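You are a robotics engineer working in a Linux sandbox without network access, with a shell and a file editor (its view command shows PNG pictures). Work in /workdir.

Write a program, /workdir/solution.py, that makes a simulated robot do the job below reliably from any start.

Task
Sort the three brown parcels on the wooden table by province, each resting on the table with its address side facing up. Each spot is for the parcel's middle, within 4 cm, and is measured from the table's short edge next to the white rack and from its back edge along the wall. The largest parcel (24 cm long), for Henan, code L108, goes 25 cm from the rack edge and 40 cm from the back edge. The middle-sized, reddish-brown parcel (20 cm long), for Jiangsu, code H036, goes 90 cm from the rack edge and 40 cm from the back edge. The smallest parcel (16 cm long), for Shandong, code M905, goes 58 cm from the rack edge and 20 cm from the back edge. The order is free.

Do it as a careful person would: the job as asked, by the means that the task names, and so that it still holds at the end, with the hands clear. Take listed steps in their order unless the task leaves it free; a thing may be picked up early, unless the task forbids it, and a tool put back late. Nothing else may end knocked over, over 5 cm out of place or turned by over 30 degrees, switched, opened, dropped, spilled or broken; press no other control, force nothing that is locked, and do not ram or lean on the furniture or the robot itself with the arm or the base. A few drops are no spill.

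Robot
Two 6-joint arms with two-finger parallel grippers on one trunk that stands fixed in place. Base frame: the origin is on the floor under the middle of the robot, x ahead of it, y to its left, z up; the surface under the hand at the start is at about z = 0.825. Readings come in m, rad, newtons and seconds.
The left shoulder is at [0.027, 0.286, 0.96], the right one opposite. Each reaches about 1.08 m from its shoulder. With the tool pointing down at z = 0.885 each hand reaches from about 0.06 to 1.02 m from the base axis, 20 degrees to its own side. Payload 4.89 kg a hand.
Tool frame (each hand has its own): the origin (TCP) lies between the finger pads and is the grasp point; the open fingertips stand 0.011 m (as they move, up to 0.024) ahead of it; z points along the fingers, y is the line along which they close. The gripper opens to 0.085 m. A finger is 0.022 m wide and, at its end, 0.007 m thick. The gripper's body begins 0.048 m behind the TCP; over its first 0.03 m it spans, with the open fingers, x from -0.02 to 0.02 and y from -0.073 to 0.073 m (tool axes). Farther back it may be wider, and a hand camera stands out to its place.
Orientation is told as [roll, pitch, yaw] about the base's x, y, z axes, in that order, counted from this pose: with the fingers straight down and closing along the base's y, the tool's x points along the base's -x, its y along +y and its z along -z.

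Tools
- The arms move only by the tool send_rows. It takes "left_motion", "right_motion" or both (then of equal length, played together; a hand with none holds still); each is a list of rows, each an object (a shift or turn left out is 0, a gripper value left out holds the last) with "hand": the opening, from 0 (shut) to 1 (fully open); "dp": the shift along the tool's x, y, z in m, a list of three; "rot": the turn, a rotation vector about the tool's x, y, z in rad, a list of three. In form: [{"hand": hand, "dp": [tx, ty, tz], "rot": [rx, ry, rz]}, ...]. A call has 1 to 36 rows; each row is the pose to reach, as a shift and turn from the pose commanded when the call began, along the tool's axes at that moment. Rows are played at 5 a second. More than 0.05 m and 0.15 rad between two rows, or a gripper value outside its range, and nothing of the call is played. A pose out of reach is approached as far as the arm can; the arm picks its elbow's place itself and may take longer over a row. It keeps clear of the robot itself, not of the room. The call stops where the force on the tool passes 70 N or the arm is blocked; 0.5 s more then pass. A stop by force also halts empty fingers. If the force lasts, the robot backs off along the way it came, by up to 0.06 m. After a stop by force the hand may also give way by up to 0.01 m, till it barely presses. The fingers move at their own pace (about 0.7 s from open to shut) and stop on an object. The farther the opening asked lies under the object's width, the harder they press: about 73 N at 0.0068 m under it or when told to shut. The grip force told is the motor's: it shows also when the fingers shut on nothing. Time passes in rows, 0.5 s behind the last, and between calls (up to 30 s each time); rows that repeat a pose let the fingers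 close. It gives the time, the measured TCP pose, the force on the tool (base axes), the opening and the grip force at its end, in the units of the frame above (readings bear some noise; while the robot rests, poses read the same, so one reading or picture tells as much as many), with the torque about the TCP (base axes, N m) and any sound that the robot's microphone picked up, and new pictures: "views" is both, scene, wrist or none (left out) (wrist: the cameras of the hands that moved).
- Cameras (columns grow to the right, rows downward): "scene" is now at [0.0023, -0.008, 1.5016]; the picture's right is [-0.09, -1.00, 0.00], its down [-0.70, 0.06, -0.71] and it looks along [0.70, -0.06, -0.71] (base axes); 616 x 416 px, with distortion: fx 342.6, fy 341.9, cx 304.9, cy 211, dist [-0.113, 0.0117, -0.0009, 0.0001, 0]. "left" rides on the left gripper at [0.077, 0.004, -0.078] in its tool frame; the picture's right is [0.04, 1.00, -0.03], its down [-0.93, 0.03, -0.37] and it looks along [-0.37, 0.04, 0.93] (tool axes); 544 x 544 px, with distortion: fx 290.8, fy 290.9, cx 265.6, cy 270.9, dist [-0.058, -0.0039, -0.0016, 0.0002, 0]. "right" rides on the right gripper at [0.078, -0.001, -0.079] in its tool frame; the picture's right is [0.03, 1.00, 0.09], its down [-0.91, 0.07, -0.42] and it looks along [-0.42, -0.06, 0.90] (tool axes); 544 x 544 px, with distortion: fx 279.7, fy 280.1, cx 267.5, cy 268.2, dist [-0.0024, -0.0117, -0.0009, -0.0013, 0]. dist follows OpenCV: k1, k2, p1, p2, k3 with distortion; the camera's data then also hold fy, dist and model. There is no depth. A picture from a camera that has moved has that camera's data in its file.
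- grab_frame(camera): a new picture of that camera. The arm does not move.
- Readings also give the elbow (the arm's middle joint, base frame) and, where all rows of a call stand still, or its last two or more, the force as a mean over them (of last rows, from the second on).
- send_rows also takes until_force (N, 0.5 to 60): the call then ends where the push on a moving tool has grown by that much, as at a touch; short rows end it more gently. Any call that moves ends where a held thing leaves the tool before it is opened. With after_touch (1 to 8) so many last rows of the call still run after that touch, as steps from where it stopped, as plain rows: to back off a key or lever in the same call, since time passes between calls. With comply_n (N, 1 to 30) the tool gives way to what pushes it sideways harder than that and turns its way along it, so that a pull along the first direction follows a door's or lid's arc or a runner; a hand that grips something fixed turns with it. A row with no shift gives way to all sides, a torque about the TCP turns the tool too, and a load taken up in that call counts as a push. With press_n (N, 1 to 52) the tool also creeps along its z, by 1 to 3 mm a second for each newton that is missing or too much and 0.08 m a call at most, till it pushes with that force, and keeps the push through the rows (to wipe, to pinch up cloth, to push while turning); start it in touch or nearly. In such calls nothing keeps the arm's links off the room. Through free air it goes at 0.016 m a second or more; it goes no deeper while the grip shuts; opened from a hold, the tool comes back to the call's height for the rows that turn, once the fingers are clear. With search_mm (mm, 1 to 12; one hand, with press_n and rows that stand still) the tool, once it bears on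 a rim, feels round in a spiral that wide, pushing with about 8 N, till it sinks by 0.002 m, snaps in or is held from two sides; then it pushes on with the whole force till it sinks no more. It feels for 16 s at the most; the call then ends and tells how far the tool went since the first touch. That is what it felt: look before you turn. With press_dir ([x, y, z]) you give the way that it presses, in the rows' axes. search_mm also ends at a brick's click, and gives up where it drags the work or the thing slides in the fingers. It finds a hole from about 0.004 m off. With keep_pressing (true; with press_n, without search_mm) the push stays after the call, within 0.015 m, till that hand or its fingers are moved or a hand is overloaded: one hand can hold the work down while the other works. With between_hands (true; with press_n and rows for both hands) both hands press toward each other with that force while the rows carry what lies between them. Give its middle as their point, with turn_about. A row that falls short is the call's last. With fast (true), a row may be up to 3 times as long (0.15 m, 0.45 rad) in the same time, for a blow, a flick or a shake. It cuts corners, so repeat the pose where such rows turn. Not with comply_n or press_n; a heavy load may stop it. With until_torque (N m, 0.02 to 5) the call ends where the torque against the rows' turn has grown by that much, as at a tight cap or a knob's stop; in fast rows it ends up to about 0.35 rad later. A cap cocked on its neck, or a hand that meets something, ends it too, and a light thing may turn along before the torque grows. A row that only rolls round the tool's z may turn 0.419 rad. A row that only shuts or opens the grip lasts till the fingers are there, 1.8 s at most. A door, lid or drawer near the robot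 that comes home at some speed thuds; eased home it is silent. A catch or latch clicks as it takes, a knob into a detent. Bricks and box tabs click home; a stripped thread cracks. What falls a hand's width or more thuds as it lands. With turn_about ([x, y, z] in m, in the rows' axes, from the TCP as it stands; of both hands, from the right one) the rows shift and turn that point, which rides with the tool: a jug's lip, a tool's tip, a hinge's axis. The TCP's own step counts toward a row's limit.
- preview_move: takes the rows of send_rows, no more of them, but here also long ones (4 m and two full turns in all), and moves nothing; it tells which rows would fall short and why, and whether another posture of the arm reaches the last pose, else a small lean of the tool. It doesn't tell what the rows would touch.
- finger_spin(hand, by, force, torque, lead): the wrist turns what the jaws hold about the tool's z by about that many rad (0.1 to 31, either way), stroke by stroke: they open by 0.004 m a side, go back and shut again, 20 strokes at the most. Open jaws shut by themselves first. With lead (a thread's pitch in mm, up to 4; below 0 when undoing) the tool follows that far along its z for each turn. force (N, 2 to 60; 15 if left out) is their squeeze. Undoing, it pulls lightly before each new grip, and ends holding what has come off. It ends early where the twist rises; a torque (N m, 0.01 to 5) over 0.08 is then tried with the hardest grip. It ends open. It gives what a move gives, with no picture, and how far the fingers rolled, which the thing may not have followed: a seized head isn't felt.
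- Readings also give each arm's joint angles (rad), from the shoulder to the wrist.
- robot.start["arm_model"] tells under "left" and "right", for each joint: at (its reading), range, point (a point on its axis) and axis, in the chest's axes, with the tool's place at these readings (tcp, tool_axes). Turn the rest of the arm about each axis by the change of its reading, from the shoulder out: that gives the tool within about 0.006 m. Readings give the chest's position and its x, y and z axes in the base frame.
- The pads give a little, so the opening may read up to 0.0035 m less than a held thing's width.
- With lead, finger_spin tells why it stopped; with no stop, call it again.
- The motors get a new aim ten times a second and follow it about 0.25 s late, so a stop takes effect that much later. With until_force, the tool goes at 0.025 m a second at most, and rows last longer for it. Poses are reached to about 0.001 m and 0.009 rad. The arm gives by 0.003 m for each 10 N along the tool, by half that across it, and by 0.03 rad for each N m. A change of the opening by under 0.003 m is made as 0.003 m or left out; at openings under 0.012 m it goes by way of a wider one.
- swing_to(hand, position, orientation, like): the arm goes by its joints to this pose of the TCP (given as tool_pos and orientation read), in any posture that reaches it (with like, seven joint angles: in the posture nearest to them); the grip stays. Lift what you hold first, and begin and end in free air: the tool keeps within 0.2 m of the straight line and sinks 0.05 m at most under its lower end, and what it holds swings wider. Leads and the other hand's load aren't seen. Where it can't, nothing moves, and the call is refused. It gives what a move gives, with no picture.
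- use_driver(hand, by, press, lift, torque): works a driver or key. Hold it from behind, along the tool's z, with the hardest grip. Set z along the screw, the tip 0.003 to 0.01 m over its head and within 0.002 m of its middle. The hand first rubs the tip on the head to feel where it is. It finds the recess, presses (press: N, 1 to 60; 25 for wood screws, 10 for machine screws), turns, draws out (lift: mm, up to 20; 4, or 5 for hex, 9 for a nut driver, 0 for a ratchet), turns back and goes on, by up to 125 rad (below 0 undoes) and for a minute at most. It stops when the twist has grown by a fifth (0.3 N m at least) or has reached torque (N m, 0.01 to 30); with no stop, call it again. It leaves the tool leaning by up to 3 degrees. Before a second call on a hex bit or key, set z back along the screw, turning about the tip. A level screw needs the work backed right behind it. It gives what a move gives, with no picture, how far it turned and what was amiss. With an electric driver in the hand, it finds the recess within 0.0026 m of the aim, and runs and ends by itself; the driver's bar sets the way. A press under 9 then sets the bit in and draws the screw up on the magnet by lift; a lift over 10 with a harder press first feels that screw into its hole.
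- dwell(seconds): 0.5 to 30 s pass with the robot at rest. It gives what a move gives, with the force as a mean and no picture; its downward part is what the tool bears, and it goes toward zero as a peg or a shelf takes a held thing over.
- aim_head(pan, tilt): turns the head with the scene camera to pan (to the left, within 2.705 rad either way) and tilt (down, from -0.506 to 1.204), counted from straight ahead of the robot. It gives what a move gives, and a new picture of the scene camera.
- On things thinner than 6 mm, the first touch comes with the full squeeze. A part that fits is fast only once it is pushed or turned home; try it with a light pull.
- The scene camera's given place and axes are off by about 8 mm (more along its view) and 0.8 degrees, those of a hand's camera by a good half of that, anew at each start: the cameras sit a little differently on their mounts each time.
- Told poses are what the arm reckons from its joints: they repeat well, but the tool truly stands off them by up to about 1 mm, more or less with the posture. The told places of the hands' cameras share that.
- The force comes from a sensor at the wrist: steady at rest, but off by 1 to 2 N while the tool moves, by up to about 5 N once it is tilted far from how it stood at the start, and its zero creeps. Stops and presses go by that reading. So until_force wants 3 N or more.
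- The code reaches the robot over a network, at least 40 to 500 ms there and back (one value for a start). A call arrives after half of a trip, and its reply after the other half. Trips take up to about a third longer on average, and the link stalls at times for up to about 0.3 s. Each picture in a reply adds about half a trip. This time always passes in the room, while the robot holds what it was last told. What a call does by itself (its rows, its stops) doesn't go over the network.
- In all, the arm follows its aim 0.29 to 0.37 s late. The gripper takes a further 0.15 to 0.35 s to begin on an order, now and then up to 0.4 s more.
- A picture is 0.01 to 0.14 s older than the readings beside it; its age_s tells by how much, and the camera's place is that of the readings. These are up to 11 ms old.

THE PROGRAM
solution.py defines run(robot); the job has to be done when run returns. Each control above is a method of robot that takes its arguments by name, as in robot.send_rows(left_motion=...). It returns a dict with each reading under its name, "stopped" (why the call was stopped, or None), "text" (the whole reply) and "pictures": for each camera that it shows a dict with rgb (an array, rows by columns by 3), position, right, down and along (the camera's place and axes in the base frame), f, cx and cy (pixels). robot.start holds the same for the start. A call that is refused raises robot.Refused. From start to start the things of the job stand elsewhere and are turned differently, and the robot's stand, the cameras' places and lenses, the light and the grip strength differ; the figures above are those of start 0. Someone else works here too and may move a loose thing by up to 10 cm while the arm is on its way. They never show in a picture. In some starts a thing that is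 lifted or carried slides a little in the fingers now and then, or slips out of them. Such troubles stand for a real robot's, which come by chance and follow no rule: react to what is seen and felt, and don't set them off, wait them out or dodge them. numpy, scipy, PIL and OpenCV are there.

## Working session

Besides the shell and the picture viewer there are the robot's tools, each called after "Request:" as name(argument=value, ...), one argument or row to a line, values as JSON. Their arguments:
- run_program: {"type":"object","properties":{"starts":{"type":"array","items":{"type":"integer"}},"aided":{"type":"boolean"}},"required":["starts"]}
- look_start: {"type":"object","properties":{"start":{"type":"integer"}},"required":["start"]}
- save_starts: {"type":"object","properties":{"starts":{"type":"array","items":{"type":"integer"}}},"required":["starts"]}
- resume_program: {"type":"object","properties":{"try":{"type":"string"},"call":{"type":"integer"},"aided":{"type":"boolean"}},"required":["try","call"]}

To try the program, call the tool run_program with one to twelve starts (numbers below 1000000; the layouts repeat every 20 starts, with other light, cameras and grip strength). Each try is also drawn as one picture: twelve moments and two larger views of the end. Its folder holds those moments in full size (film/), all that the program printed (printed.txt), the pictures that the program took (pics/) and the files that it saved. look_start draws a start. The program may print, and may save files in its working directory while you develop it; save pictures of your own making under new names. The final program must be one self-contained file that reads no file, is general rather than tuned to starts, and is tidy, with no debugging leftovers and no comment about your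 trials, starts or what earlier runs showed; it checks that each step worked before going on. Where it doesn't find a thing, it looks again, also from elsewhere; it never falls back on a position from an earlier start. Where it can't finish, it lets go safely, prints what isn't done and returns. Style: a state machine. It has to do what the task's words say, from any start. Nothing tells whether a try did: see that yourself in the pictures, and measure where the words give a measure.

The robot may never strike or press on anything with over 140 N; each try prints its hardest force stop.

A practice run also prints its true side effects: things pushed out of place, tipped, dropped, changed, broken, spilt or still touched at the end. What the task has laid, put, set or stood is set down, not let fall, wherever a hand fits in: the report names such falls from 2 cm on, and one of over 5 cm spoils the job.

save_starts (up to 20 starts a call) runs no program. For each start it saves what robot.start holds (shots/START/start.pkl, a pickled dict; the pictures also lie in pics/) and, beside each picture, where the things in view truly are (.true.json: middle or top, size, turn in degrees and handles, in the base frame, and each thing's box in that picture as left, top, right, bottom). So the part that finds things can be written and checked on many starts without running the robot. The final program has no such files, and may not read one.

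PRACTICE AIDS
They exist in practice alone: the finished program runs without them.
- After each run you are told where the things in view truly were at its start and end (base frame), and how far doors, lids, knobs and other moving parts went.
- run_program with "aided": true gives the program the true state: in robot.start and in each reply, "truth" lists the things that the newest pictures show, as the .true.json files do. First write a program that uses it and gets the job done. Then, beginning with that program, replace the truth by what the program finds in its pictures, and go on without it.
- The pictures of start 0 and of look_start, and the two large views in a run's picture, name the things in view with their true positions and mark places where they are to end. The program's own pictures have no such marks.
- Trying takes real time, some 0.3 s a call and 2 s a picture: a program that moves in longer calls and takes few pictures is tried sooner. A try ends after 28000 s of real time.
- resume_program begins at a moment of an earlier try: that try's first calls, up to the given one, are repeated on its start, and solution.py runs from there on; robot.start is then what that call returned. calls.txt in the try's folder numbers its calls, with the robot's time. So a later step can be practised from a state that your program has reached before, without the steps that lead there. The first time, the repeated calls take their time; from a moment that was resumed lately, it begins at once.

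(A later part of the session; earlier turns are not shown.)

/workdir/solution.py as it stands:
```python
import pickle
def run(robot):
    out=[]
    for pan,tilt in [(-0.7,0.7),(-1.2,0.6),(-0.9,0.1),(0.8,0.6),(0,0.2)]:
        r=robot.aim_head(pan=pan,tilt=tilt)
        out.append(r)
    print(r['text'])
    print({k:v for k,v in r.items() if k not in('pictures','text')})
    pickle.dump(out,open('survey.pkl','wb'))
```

View /workdir/runs/002_start0/film.png

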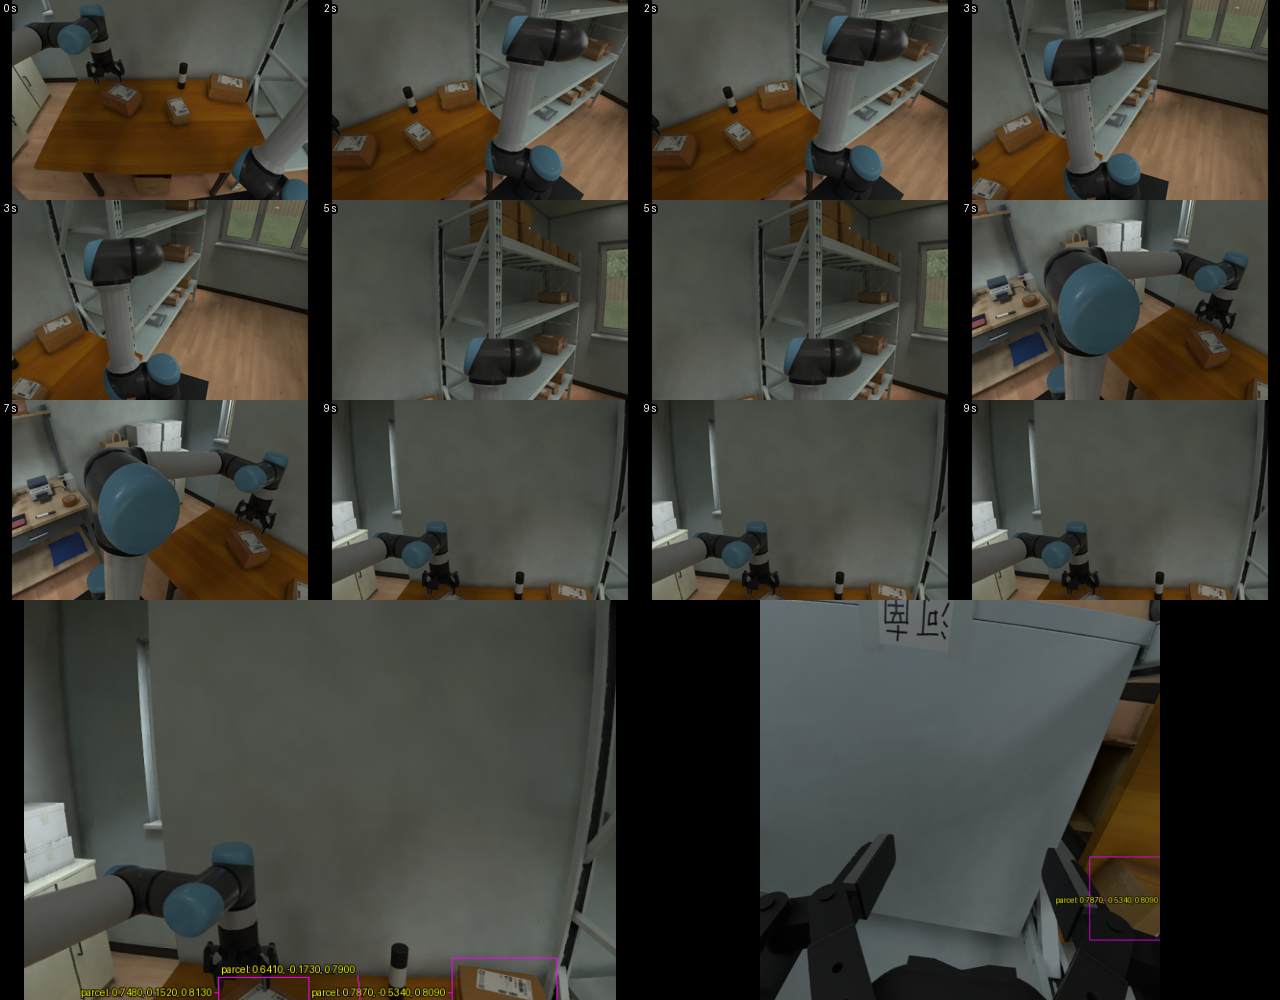

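```bash
cd /workdir && ls -R runs/002_start0 | head -60; cat runs/002_start0/calls.txt; python3 -c "
import pickle,numpy as np,cv2
o=pickle.load(open('runs/002_start0/survey.pkl','rb'))
g=[r['pictures']['scene']['rgb'][:,:,::-1] for r in o]; g.append(g[0]*0)
cv2.imwrite('dev/v.png',np.vstack([np.hstack(g[i:i+2]) for i in (0,2,4)]))
"
```

```text
runs/002_start0:
calls.txt
film
film.png
pics
printed.txt
solution.py
survey.pkl

runs/002_start0/film:
00_0s.png
01_2s.png
02_2s.png
03_3s.png
04_3s.png
05_5s.png
06_5s.png
07_7s.png
08_7s.png
09_9s.png
10_9s.png
11_9s.png

runs/002_start0/pics:
000_left.json
000_left.png
000_right.json
000_right.png
000_scene.json
000_scene.png
001_scene.json
001_scene.png
002_scene.json
002_scene.png
003_scene.json
003_scene.png
004_scene.json
004_scene.png
005_scene.json
005_scene.png
1 1.6 s aim_head
2 3.2 s aim_head
3 4.8 s aim_head
4 7.2 s aim_head
5 9.1 s aim_head
```

View /workdir/dev/v.png

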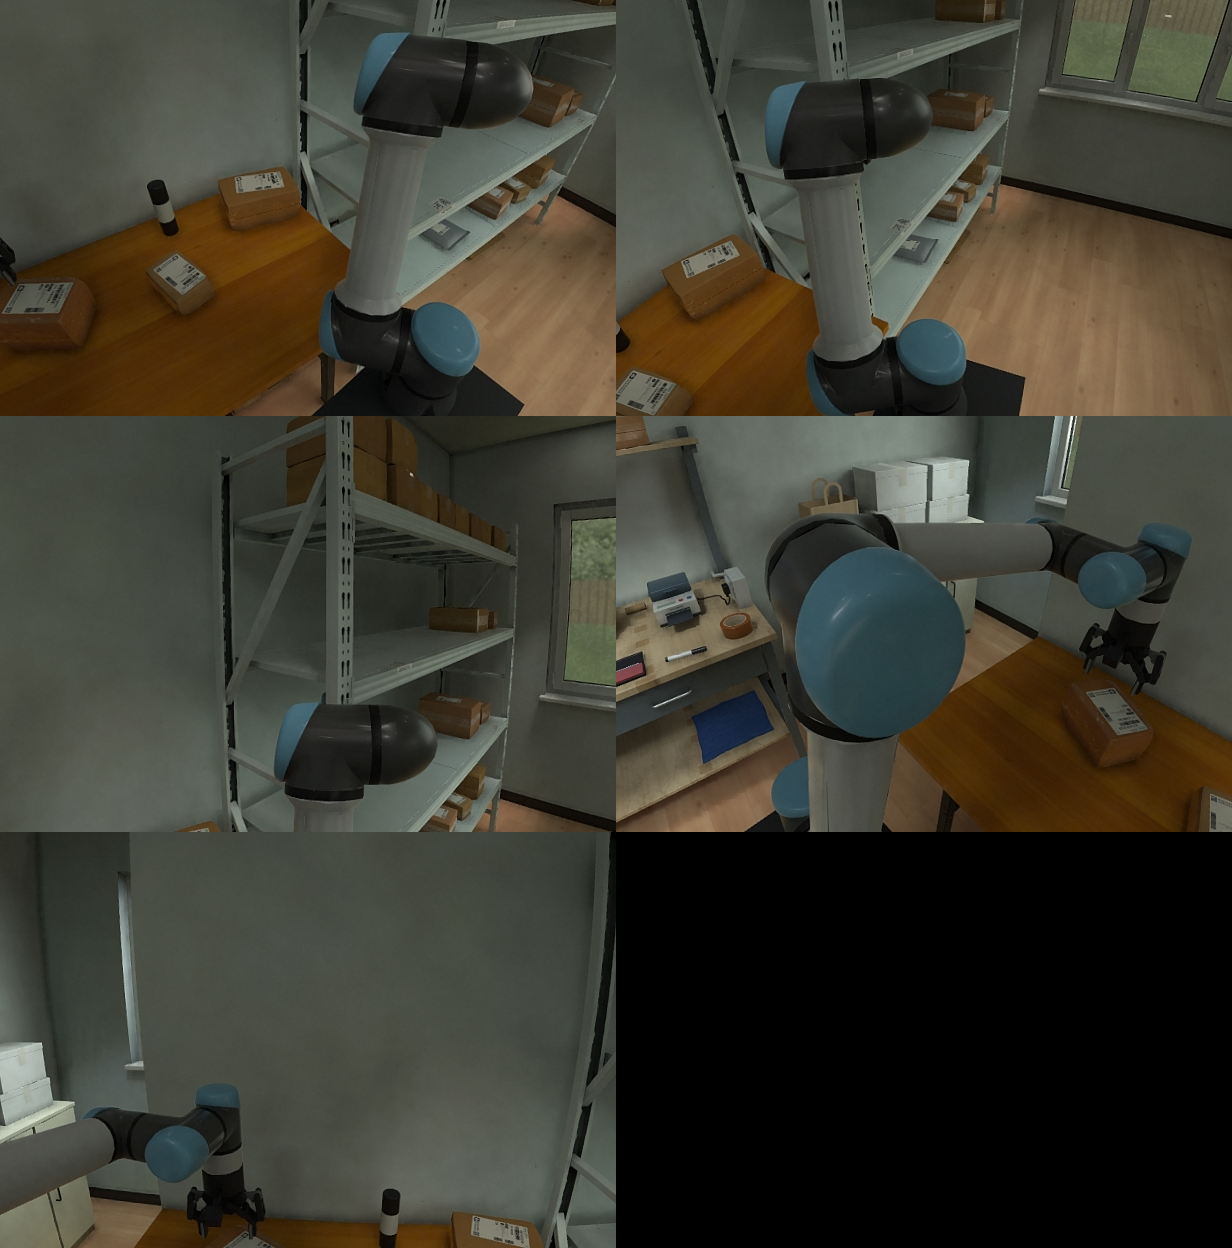

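```bash
cd /workdir && cat > dev/common.py <<'EOF'
import pickle,json,numpy as np,cv2
class Cam:
    def __init__(s,p):
        s.pos=np.array(p['position'],float); s.R=np.array([p['right'],p['down'],p['along']],float)
        s.K=np.array([[p['f'],0,p['cx']],[0,p.get('fy',p['f']),p['cy']],[0,0,1]]); s.d=np.array(p.get('dist',np.zeros(5)),float); s.rgb=p.get('rgb')
    def proj(s,P):
        c=(np.asarray(P,float)-s.pos)@s.R.T
        z=np.maximum(c[...,2],1e-3);x=c[...,0]/z;y=c[...,1]/z;r=x*x+y*y;k1,k2,p1,p2,k3=s.d
        g=1+k1*r+k2*r*r+k3*r**3
        g=np.where(r>3.0,10,g)
        return np.stack([s.K[0,0]*(x*g+2*p1*x*y+p2*(r+2*x*x))+s.K[0,2],s.K[1,1]*(y*g+p1*(r+2*y*y)+2*p2*x*y)+s.K[1,2]],-1)
    def ray(s,uv):
        uv=np.asarray(uv,float); n=cv2.undistortPointsIter(uv.reshape(-1,1,2),s.K,s.d,None,None,(3,50,1e-8)).reshape(-1,2)
        return (np.c_[n,np.ones(len(n))]@s.R).reshape(uv.shape[:-1]+(3,))
    def hit(s,uv,z):
        d=s.ray(uv); return s.pos+d*((z-s.pos[2])/d[...,2])[...,None]
    def warp(s,P):
        m=s.proj(P).astype(np.float32); return cv2.remap(s.rgb,m[...,0],m[...,1],cv2.INTER_LINEAR)
def load(s):
    return pickle.load(open(f'/workdir/shots/{s}/start.pkl','rb')),json.load(open(f'/workdir/shots/{s}/pics/000_scene.true.json'))['things']
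def tframe(t):
    T=[x for x in t if x['name']=='wooden table'][0]; a=np.radians(T['yaw']+90)
    ex=np.array([np.cos(a),np.sin(a),0]); ey=np.array([-np.sin(a),np.cos(a),0])
    o=np.array(T['top'])+ex*T['size'][1]/2-ey*T['size'][0]/2
    return o,np.array([ey,-ex,[0,0,1]])   # u from rack edge, v from back edge
def save(n,im): cv2.imwrite('/workdir/dev/'+n,np.ascontiguousarray(im[:,:,::-1]))
EOF
cd dev && python3 -c "
from common import *
for s in range(20):
    d,t=load(s);o,A=tframe(t)
    ty=[x for x in t if x['name']=='wooden table'][0]['yaw']
    L=[]
    for x in sorted(t,key=lambda x:(x['name']!='parcel',-max(x['size']))):
        if 'centre' in x: L.append(x['name'][:3]+' %.2f %.2f'%tuple((A@(np.array(x['centre'])-o))[:2])+(' %3d'%((x['yaw']-ty-90)%180) if x['name']=='parcel' else ''))
    print(s,' | '.join(L),'R',np.round(A@(np.array(d['right_tool_pos'])-o),2))
rows=[]
for u in (-0.04,-0.08,-0.12):
  ims=[]
  for s in (0,3,4,6,16,17):
    d,t=load(s);o,A=tframe(t);c=Cam(d['pictures']['scene'])
    v,z=np.meshgrid(np.arange(-.1,.9,.005),np.arange(.8,-.8,-.005))
    im=c.warp(o+np.stack([v*0+u,v,z],-1)@A)
    im=np.clip(im*1.6,0,255).astype(np.uint8)
    im[::20,::20]=(255,0,0); im[160,::2]=(0,255,0); im[::2,20]=(0,255,0)
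    ims.append(im)
  rows.append(np.hstack(ims))
save('v.png',np.vstack(rows))
"
```

```text
0 par 0.12 0.17 166 | par 0.80 0.27 150 | par 0.47 0.34 103 R [-0.26  0.41  0.24]
1 par 0.33 0.14 153 | par 0.77 0.24  70 | par 0.59 0.60  16 | kit 0.09 0.22 | pen 1.12 0.41 R [0.33 0.33 0.3 ]
2 par 0.60 0.20  80 | par 0.99 0.18   5 | par 0.69 0.49  18 | pen 0.19 0.10 R [0.36 0.38 0.28]
3 par 0.15 0.20 125 | par 1.00 0.17  92 | par 0.51 0.29 143 | rol 0.80 0.07 R [0.31 0.42 0.29]
4 par 0.27 0.17 123 | par 1.09 0.17  84 | par 0.60 0.28  84 | kit 0.80 0.08 R [0.34 0.46 0.32]
5 par 0.31 0.12 165 | par 0.93 0.13 145 | par 0.59 0.42 115 | kit 1.07 0.55 | rol 1.13 0.29 | pen 0.73 0.20 R [0.23 0.34 0.26]
6 par 0.24 0.14  45 | par 0.90 0.13 151 | par 0.65 0.37 103 | kit 1.09 0.25 | rol 1.13 0.42 | pen 1.11 0.56 R [0.06 0.67 0.29]
7 par 0.18 0.33  93 | par 0.65 0.29  23 | par 0.48 0.62  34 R [0.21 0.42 0.27]
8 par 0.39 0.19 149 | par 1.04 0.35 122 | par 0.62 0.52  31 | kit 0.07 0.13 | rol 1.06 0.07 | pen 0.88 0.07 R [0.34 0.37 0.24]
9 par 0.20 0.21 148 | par 0.85 0.50  31 | par 0.45 0.57  82 | kit 0.81 0.13 | rol 1.04 0.21 | pen 0.40 0.09 R [0.25 0.3  0.29]
10 par 0.41 0.26  25 | par 0.96 0.25  62 | par 0.77 0.63  59 | rol 0.10 0.18 R [0.43 0.33 0.33]
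11 par 0.29 0.13 149 | par 0.89 0.10  15 | par 0.64 0.15 100 | rol 1.11 0.25 R [0.38 0.32 0.24]
12 par 0.38 0.40  48 | par 0.73 0.13  16 | par 0.66 0.60 147 | kit 0.30 0.09 | rol 0.09 0.54 | pen 0.08 0.18 R [0.24 0.4  0.23]
13 par 0.22 0.15 104 | par 0.81 0.07 179 | par 0.54 0.28 136 R [0.19 0.35 0.31]
14 par 0.33 0.34  11 | par 0.96 0.22  59 | par 0.70 0.62 166 | kit 0.16 0.10 | rol 1.11 0.11 | pen 0.34 0.11 R [0.39 0.31 0.24]
15 par 0.38 0.25  83 | par 0.69 0.16  92 | par 0.54 0.52  53 | kit 0.11 0.08 | rol 1.06 0.39 R [0.29 0.38 0.25]
16 par 0.26 0.30 101 | par 1.02 0.16 141 | par 0.63 0.43 157 R [0.27 0.41 0.31]
17 par 0.13 0.19  65 | par 0.73 0.20  12 | par 0.47 0.42  66 | pen 1.03 0.21 R [-0.06  0.67  0.26]
18 par 0.23 0.28  35 | par 0.78 0.34 119 | par 0.47 0.39  94 R [0.34 0.44 0.23]
19 par 0.48 0.27   8 | par 0.96 0.51  85 | par 0.78 0.60 104 R [0.39 0.36 0.3 ]
```

View /workdir/dev/v.png

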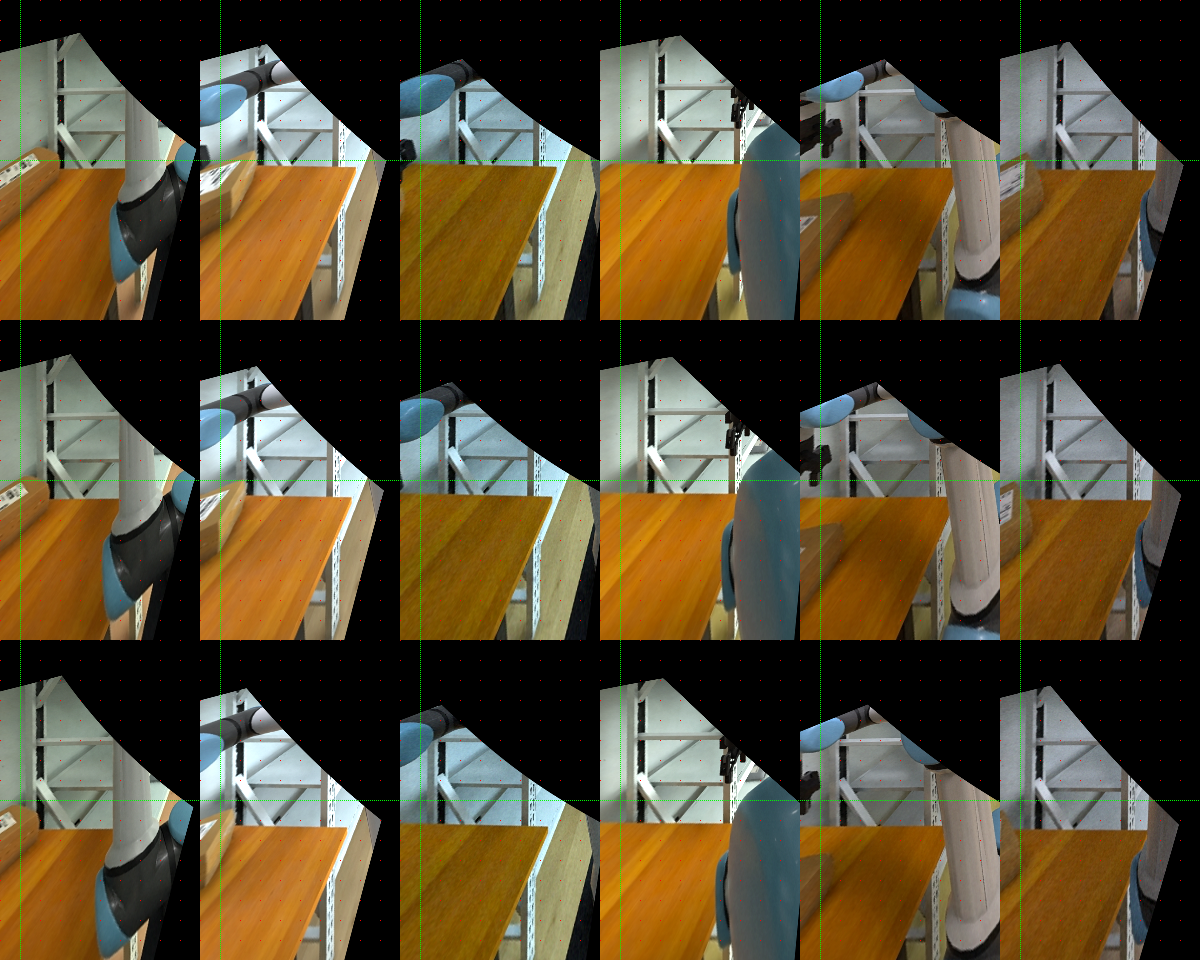

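```bash
cd /workdir && cat > dev/lib0.py <<'EOF'
import pickle, numpy as np
from scipy.spatial.transform import Rotation as Ro
R0=np.diag([-1.,1,-1])
def rot(rpy): return Ro.from_euler('xyz',rpy).as_matrix()@R0
class B:
    def __init__(s,robot): s.r=robot; s.last=robot.start
    def pose(s,h): return np.array(s.last[h+'_tool_pos']),rot(s.last[h+'_orientation'])
    def go(s,h,p,R=None,step=0.04,hand=None,**kw):
        p0,Ra=s.pose(h); R=Ra if R is None else R
        dp=Ra.T@(np.array(p)-p0); rv=Ro.from_matrix(Ra.T@R).as_rotvec()
        n=int(max(1,np.ceil(np.linalg.norm(dp)/step),np.ceil(np.linalg.norm(rv)/0.13)))
        rows=[dict(dp=list(dp*i/n),rot=list(rv*i/n)) for i in range(1,n+1)]
        if hand is not None:
            for r in rows: r['hand']=hand
        s.last=s.r.send_rows(**{h+'_motion':rows},**kw); return s.last
    def rel(s,h,d,**kw): return s.go(h,s.pose(h)[0]+d,**kw)
    def show(s,h,tag=''):
        l=s.last; print(tag,l['time'],l[h+'_tool_pos'],l[h+'_orientation'],'F',l[h+'_ft_force'],'T',l[h+'_torque'],l['stopped'])
    def parcels(s):
        return sorted([t for t in s.last['truth'] if t['name']=='parcel'],key=lambda t:-t['size'][1])
EOF
cat dev/lib0.py > solution.py; cat >> solution.py <<'EOF'
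def run(robot):
    b=B(robot)
    for i,h in ((0,'right'),(1,'left'),(2,'right')):
        P=b.parcels()[i]; c=np.array(P['centre']); top=P['foot_top_z'][1]
        print(P)
        b.go(h,[c[0],c[1],1.0],rot([0,0,0]))
        b.go(h,[c[0],c[1],top+0.04],rot([0,0,0])); b.show(h,'above')
        b.rel(h,[0,0,-0.05],step=0.004,until_force=4); b.show(h,'touch')
        if i==0: print(b.last['text'])
        b.last=robot.send_rows(**{h+'_motion':[{}]*5},press_n=12); b.show(h,'press')
        for k in range(2):
            b.rel(h,[-0.06,0,0],step=0.008,press_n=12); b.show(h,'drag'); print('   ',b.parcels()[i])
        if i==0: print(b.last['text'])
        b.rel(h,[0,0,0.12],views='both'); print('   ',b.parcels()[i])
EOF
```

```text
(no output)
```

Request:
run_program(
  starts=[18],
  aided=true,
)

```text
start 18: the program ran to its end; ended at 46 s after 21 calls; force stops 0; side effects: none; picture: runs/003_start18/film.png
truly, at the start (base frame, m): parcel middle [0.701, -0.417, 0.801], turned -151.0 degrees; wooden table top [0.677, -0.055, 0.745], turned -96.0 degrees; parcel middle [0.693, 0.134, 0.805], turned -67.0 degrees; parcel middle [0.612, -0.164, 0.782], turned -92.0 degrees
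truly, at the end (base frame, m): parcel middle [0.583, -0.418, 0.801], turned -151.0 degrees; wooden table top [0.677, -0.055, 0.745], turned -96.0 degrees; parcel middle [0.576, 0.134, 0.805], turned -67.0 degrees; parcel middle [0.494, -0.163, 0.782], turned -92.0 degrees
, 'tilt': 0, 'foot_top_z': [0.745, 0.858]}
{'name': 'parcel', 'centre': [0.693, 0.134, 0.805], 'size': [0.139, 0.205, 0.12], 'yaw': -67.0, 'tilt': 0, 'foot_top_z': [0.745, 0.865]}
above 18.7 [0.6932, 0.134, 0.9048] [0.0, 0.0, 0.0] F [0.0, -0.1, 0.3] T [0.0, -0.02, 0.0] None
touch 21.5 [0.6932, 0.134, 0.8763] [0.0, 0.0, 0.0] F [-0.8, 0.3, 3.5] T [-0.04, -0.02, 0.0] stopped in row 10 (left hand): the force on the tool changed by as much as was asked; the commanded pose now lies on the row's line, as far along as the tool got
press 23.5 [0.693, 0.1343, 0.8758] [0.0, -0.002, 0.0] F [-3.0, 0.8, 11.1] T [0.06, 0.03, -0.01] None
drag 26.0 [0.6363, 0.1347, 0.8758] [0.0, -0.007, 0.0] F [6.2, 0.3, 11.6] T [0.04, 0.02, -0.01] None
    {'name': 'parcel', 'centre': [0.636, 0.135, 0.805], 'size': [0.139, 0.205, 0.12], 'yaw': -67.0, 'tilt': 0, 'foot_top_z': [0.745, 0.865]}
drag 28.6 [0.576, 0.1344, 0.8757] [-0.002, -0.007, 0.0] F [5.8, -1.4, 12.3] T [0.0, 0.12, -0.01] None
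    {'name': 'parcel', 'centre': [0.576, 0.134, 0.805], 'size': [0.139, 0.205, 0.12], 'yaw': -67.0, 'tilt': 0, 'foot_top_z': [0.745, 0.865]}
    {'name': 'parcel', 'centre': [0.576, 0.134, 0.805], 'size': [0.139, 0.205, 0.12], 'yaw': -67.0, 'tilt': 0, 'foot_top_z': [0.745, 0.865]}
{'name': 'parcel', 'centre': [0.612, -0.164, 0.782], 'size': [0.105, 0.16, 0.075], 'yaw': -92.0, 'tilt': 0, 'foot_top_z': [0.745, 0.82]}
above 34.5 [0.6121, -0.1637, 0.8597] [-0.002, 0.002, -0.002] F [0.2, 0.0, 0.5] T [0.0, 0.02, 0.01] None
touch 37.2 [0.6127, -0.1636, 0.8313] [0.005, 0.0, -0.002] F [-0.4, 1.0, 1.4] T [-0.13, -0.07, 0.01] stopped in row 10 (right hand): the force on the tool changed by as much as was asked; the commanded pose now lies on the row's line, as far along as the tool got
press 39.2 [0.6127, -0.164, 0.8306] [0.002, -0.002, -0.003] F [-3.2, -1.6, 12.0] T [-0.19, 0.02, 0.0] None
drag 41.7 [0.5546, -0.1636, 0.8304] [0.002, -0.004, -0.002] F [3.7, 0.0, 10.7] T [-0.18, 0.1, 0.03] None
    {'name': 'parcel', 'centre': [0.554, -0.163, 0.782], 'size': [0.105, 0.16, 0.075], 'yaw': -92.0, 'tilt': 0, 'foot_top_z': [0.745, 0.82]}
drag 44.2 [0.4949, -0.1639, 0.8302] [0.004, -0.004, -0.002] F [4.0, 0.3, 10.9] T [-0.17, 0.13, 0.02] None
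    {'name': 'parcel', 'centre': [0.495, -0.163, 0.782], 'size': [0.105, 0.16, 0.075], 'yaw': -92.0, 'tilt': 0, 'foot_top_z': [0.745, 0.82]}
    {'name': 'parcel', 'centre': [0.494, -0.163, 0.782], 'size': [0.105, 0.16, 0.075], 'yaw': -92.0, 'tilt': 0, 'foot_top_z': [0.745, 0.82]}
```

```bash
cd /workdir && head -62 runs/003_start18/printed.txt | grep -v -E "^(left|chest|head)" | cut -c1-300; ls runs/003_start18/pics; cd dev; python3 -c "
import cv2,glob,numpy as np
f=sorted(glob.glob('../runs/003_start18/pics/*t.png'))
cv2.imwrite('v.png',np.vstack([np.hstack([cv2.imread(x) for x in f[1:3]]),np.hstack([cv2.imread(x) for x in f[3:5]])]))"
```

```text
{'name': 'parcel', 'centre': [0.701, -0.417, 0.801], 'size': [0.161, 0.238, 0.113], 'yaw': -151.0, 'tilt': 0, 'foot_top_z': [0.745, 0.858]}
above 3.5 [0.7006, -0.4166, 0.8982] [-0.002, 0.002, -0.002] F [0.1, 0.2, 0.6] T [-0.03, 0.01, 0.01] None
touch 6.4 [0.7013, -0.4169, 0.8688] [0.0, 0.0, -0.002] F [-0.2, 0.0, 0.7] T [-0.01, -0.02, 0.02] stopped in row 10 (right hand): the force on the tool changed by as much as was asked; the commanded pose now lies on the row's line, as far along as the tool got
time: 6.4
right_tool_pos: [0.7013, -0.4169, 0.8688]
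right_orientation: [0.0, 0.0, -0.002]
right_ft_force: [-0.2, 0.0, 0.7]
right_torque: [-0.01, -0.02, 0.02]
right_gripper_width: 0.0853
right_finger_force: 0.6
right_joint angles: [-0.206, 0.501, 0.0, 1.672, 2.173, 1.571, -0.202]
right_elbow: [0.2611, -0.455, 1.333]
right joints allow a turn about the tool's z of: [3.142, -2.793]
stopped in row 10 (right hand): the force on the tool changed by as much as was asked; the commanded pose now lies on the row's line, as far along as the tool got
press 8.3 [0.7013, -0.4168, 0.8684] [-0.002, -0.002, -0.002] F [-3.3, 0.5, 13.0] T [-0.01, 0.09, 0.01] None
drag 10.9 [0.6446, -0.4169, 0.8685] [0.0, -0.007, -0.003] F [6.9, 0.8, 11.7] T [0.05, 0.09, -0.04] None
    {'name': 'parcel', 'centre': [0.644, -0.417, 0.801], 'size': [0.161, 0.238, 0.113], 'yaw': -151.0, 'tilt': 0, 'foot_top_z': [0.745, 0.857]}
drag 13.5 [0.5832, -0.4174, 0.8684] [-0.001, -0.003, -0.003] F [5.0, 0.1, 10.3] T [0.04, 0.11, -0.01] None
    {'name': 'parcel', 'centre': [0.583, -0.418, 0.801], 'size': [0.161, 0.238, 0.113], 'yaw': -151.0, 'tilt': 0, 'foot_top_z': [0.745, 0.857]}
time: 13.5
right_tool_pos: [0.5832, -0.4174, 0.8684]
right_orientation: [-0.001, -0.003, -0.003]
right_ft_force: [5.0, 0.1, 10.3]
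right_torque: [0.04, 0.11, -0.01]
right_gripper_width: 0.0855
right_finger_force: 0.3
right_joint angles: [-0.253, 0.265, 0.0, 2.03, 2.3, 1.571, -0.251]
right_elbow: [0.1699, -0.4411, 1.37]
right joints allow a turn about the tool's z of: [3.316, -2.793]
    {'name': 'parcel', 'centre': [0.583, -0.418, 0.801], 'size': [0.161, 0.238, 0.113], 'yaw': -151.0, 'tilt': 0, 'foot_top_z': [0.745, 0.858]}
{'name': 'parcel', 'centre': [0.693, 0.134, 0.805], 'size': [0.139, 0.205, 0.12], 'yaw': -67.0, 'tilt': 0, 'foot_top_z': [0.745, 0.865]}
above 18.7 [0.6932, 0.134, 0.9048] [0.0, 0.0, 0.0] F [0.0, -0.1, 0.3] T [0.0, -0.02, 0.0] None
touch 21.5 [0.6932, 0.134, 0.8763] [0.0, 0.0, 0.0] F [-0.8, 0.3, 3.5] T [-0.04, -0.02, 0.0] stopped in row 10 (left hand): the force on the tool changed by as much as was asked; the commanded pose now lies on the row's line, as far along as the tool got
press 23.5 [0.693, 0.1343, 0.8758] [0.0, -0.002, 0.0] F [-3.0, 0.8, 11.1] T [0.06, 0.03, -0.01] None
drag 26.0 [0.6363, 0.1347, 0.8758] [0.0, -0.007, 0.0] F [6.2, 0.3, 11.6] T [0.04, 0.02, -0.01] None
    {'name': 'parcel', 'centre': [0.636, 0.135, 0.805], 'size': [0.139, 0.205, 0.12], 'yaw': -67.0, 'tilt': 0, 'foot_top_z': [0.745, 0.865]}
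drag 28.6 [0.576, 0.1344, 0.8757] [-0.002, -0.007, 0.0] F [5.8, -1.4, 12.3] T [0.0, 0.12, -0.01] None
    {'name': 'parcel', 'centre': [0.576, 0.134, 0.805], 'size': [0.139, 0.205, 0.12], 'yaw': -67.0, 'tilt': 0, 'foot_top_z': [0.745, 0.865]}
    {'name': 'parcel', 'centre': [0.576, 0.134, 0.805], 'size': [0.139, 0.205, 0.12], 'yaw': -67.0, 'tilt': 0, 'foot_top_z': [0.745, 0.865]}
{'name': 'parcel', 'centre': [0.612, -0.164, 0.782], 'size': [0.105, 0.16, 0.075], 'yaw': -92.0, 'tilt': 0, 'foot_top_z': [0.745, 0.82]}
000_left.json
000_left.png
000_right.json
000_right.png
000_scene.json
000_scene.png
009_right.json
009_right.png
009_scene.json
009_scene.png
018_left.json
018_left.png
018_scene.json
018_scene.png
027_right.json
027_right.png
027_scene.json
027_scene.png
```

View /workdir/dev/v.png

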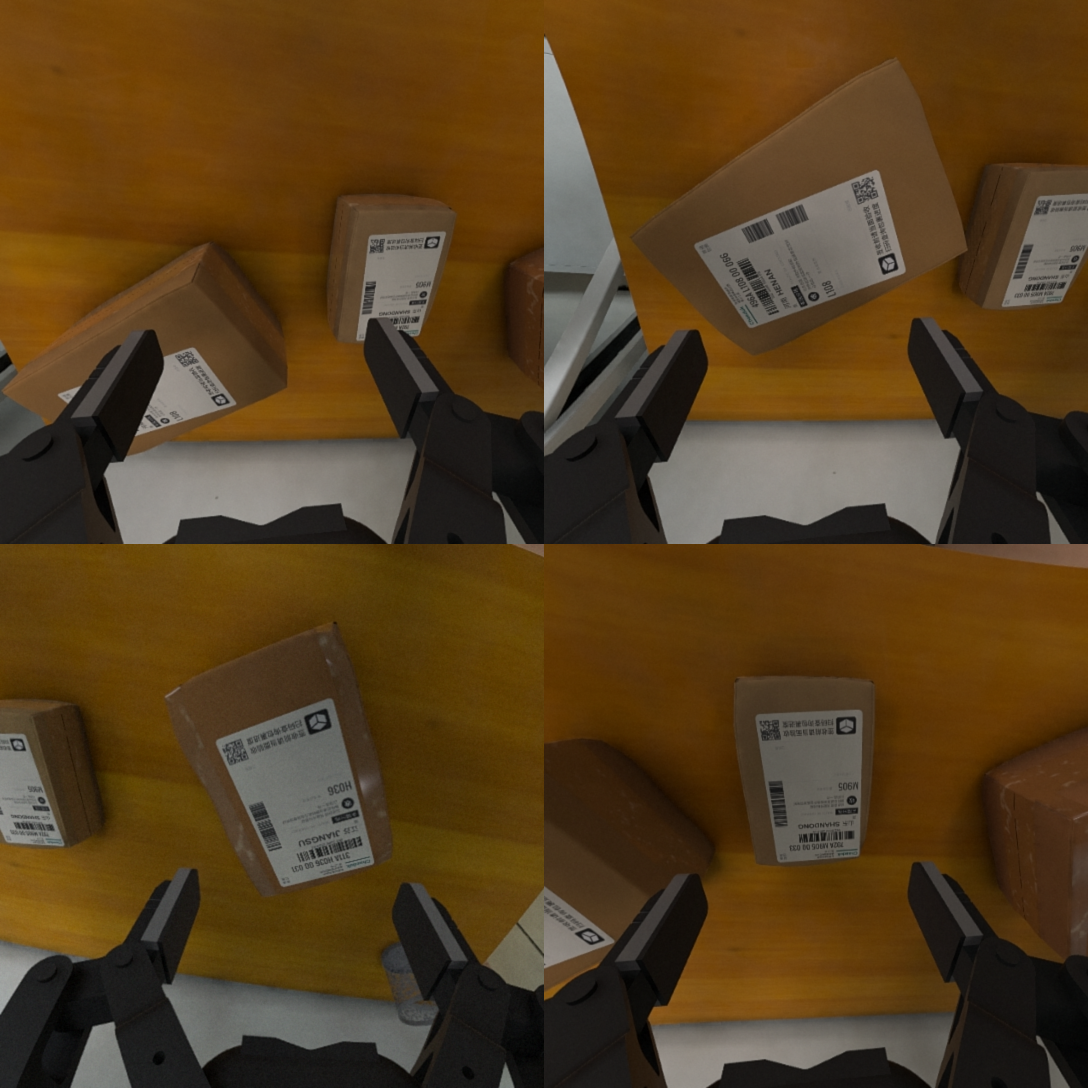

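```bash
cd /workdir && cat >> dev/lib0.py <<'EOF'
    def both(s,goals,**kw):
        D={}
        for h,(p,R) in goals.items():
            p0,Ra=s.pose(h); D[h]=(Ra.T@(np.array(p)-p0),Ro.from_matrix(Ra.T@R).as_rotvec())
        n=int(max(max(1,np.ceil(np.linalg.norm(a)/0.04),np.ceil(np.linalg.norm(b)/0.13)) for a,b in D.values()))
        s.last=s.r.send_rows(**{h+'_motion':[dict(dp=list(a*min(i,n)/n),rot=list(b*min(i,n)/n)) for i in range(1,n+3)] for h,(a,b) in D.items()},**kw); return s.last
EOF
cat dev/lib0.py > solution.py; cat >> solution.py <<'EOF'
def run(robot):
    b=B(robot); out=[]
    out.append(b.both({'left':([0.48,0.30,1.28],rot([0,-0.25,0])),'right':([0.48,-0.30,1.28],rot([0,-0.25,0]))},views='both'))
    out.append(robot.aim_head(pan=-0.8,tilt=0.6))
    out.append(b.both({'right':([0.55,-0.15,1.2],rot([-0.8,0,0]))},views='both'))
    out.append(b.both({'right':([0.55,-0.25,1.2],rot([-1.3,0,0]))},views='both'))
    out.append(b.both({'right':([0.8,-0.25,1.2],rot([-1.3,0,-0.4]))},views='both'))
    for o in out: print(o['stopped'],o['right_tool_pos'],o['right_joint angles'])
    pickle.dump(out,open('survey.pkl','wb'))
EOF
```

```text
(no output)
```

Request:
run_program(
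  starts=[18],
  aided=true,
)

```text
start 18: the program ran to its end; ended at 12 s after 5 calls; force stops 0; side effects: none; picture: runs/004_start18/film.png
truly, at the start (base frame, m): parcel middle [0.701, -0.417, 0.801], turned -151.0 degrees; wooden table top [0.677, -0.055, 0.745], turned -96.0 degrees; parcel middle [0.693, 0.134, 0.805], turned -67.0 degrees; parcel middle [0.612, -0.164, 0.782], turned -92.0 degrees
truly, at the end (base frame, m): parcel middle [0.701, -0.417, 0.801], turned -151.0 degrees; wooden table top [0.677, -0.055, 0.745], turned -96.0 degrees; parcel middle [0.693, 0.134, 0.805], turned -67.0 degrees; parcel middle [0.612, -0.164, 0.782], turned -92.0 degrees
None [0.48, -0.3001, 1.2796] [-0.042, -0.274, 0.0, 1.534, 1.508, 1.555, -0.038]
None [0.48, -0.3001, 1.2796] [-0.042, -0.274, 0.0, 1.534, 1.51, 1.555, -0.038]
None [0.5499, -0.1497, 1.1995] [0.532, 0.421, 0.0, 0.981, 0.913, 2.241, 0.707]
None [0.5506, -0.2464, 1.2003] [0.478, 0.424, 0.0, 1.131, 0.567, 2.588, 1.058]
None [0.5534, -0.2466, 1.2003] [0.476, 0.429, 0.0, 1.124, 0.565, 2.59, 1.056]
```

```bash
cd /workdir/dev; cat >> common.py <<'EOF'
def tile(ims,n):
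    H=max(i.shape[0] for i in ims);W=max(i.shape[1] for i in ims)
    g=[np.pad(i if i.ndim==3 else np.dstack([i]*3),((0,H-i.shape[0]),(0,W-i.shape[1]),(0,0))) for i in ims]
    while len(g)%n: g.append(g[0]*0)
    return np.vstack([np.hstack(g[i:i+n]) for i in range(0,len(g),n)])
EOF
python3 -c "
from common import *
o=pickle.load(open('../runs/004_start18/survey.pkl','rb'))
g=[o[0]['pictures'][c]['rgb'] for c in ('left','right','scene')]+[o[i]['pictures']['right']['rgb'] for i in (2,3,4)]+[o[i]['pictures']['scene']['rgb'] for i in (1,2,4)]
save('v.png',tile(g,3))"
```

```text
(no output)
```

View /workdir/dev/v.png

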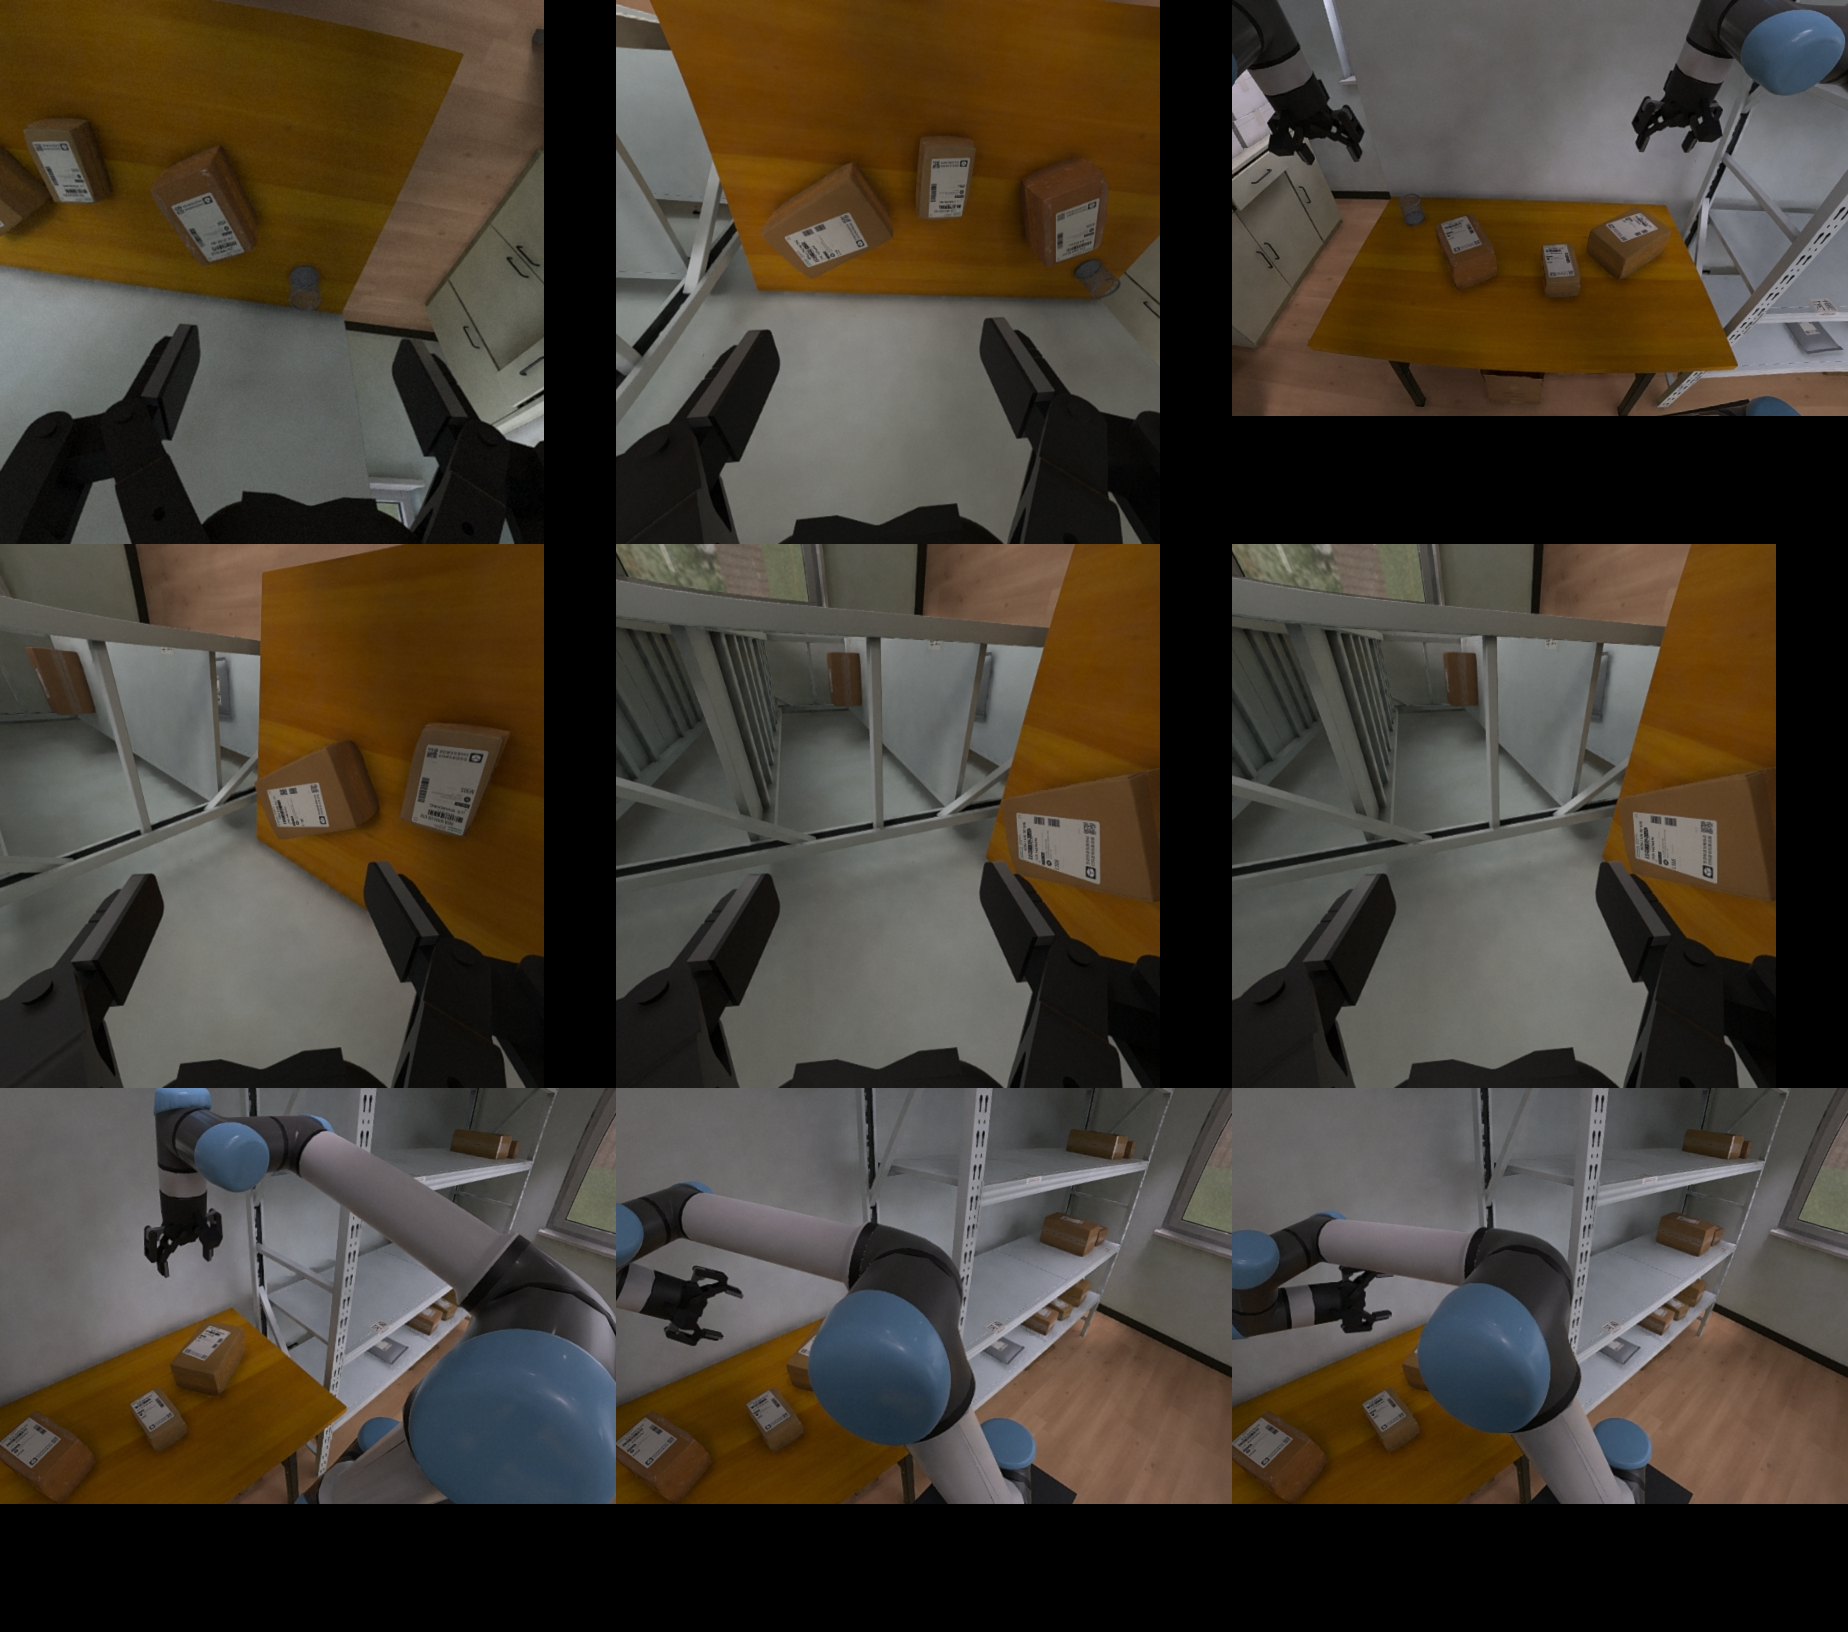

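```bash
cd /workdir/dev; python3 -c "
from common import *
o_=pickle.load(open('../runs/004_start18/survey.pkl','rb'))
d,t=load(18);o,A=tframe(t)
cams=[Cam(o_[0]['pictures']['right']),Cam(o_[2]['pictures']['right']),Cam(o_[3]['pictures']['right']),Cam(o_[0]['pictures']['scene']),Cam(o_[1]['pictures']['scene'])]
ims=[]
u,v=np.meshgrid(np.arange(-.25,.05,.001),np.arange(.45,.75,.001))
for c in cams:
    im=np.clip(c.warp(o+np.stack([u,v,u*0+0.07],-1)@A)*1.5,0,255).astype(np.uint8); im[::50,::3]=(255,0,0); im[::3,::50]=(255,0,0); ims.append(im)
for s in (0,6,17):
    d,t=load(s);o,A=tframe(t);c=Cam(d['pictures']['right']); print(A@(c.pos-o))
    im=np.clip(c.warp(o+np.stack([u,v,u*0+0.07],-1)@A)*1.5,0,255).astype(np.uint8); im[::50,::3]=(255,0,0); im[::3,::50]=(255,0,0); ims.append(im)
d,t=load(18);o,A=tframe(t)
u,z=np.meshgrid(np.arange(.1,-.8,-.003),np.arange(.85,-.05,-.003))
for c in (Cam(o_[2]['pictures']['scene']),cams[4]):
    im=np.clip(c.warp(o+np.stack([u,u*0+0.6,z],-1)@A)*1.5,0,255).astype(np.uint8); im[17::33,::3]=(255,0,0); ims.append(im)
for s in (6,17): ims.append(cv2.resize(load(s)[0]['pictures']['right']['rgb'],(300,300)))
save('v.png',tile(ims,4))"
```

```text
[-0.26623056  0.48934097  0.3179    ]
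[0.053  0.7486 0.3631]
[-0.05199363  0.74577043  0.3346    ]
```

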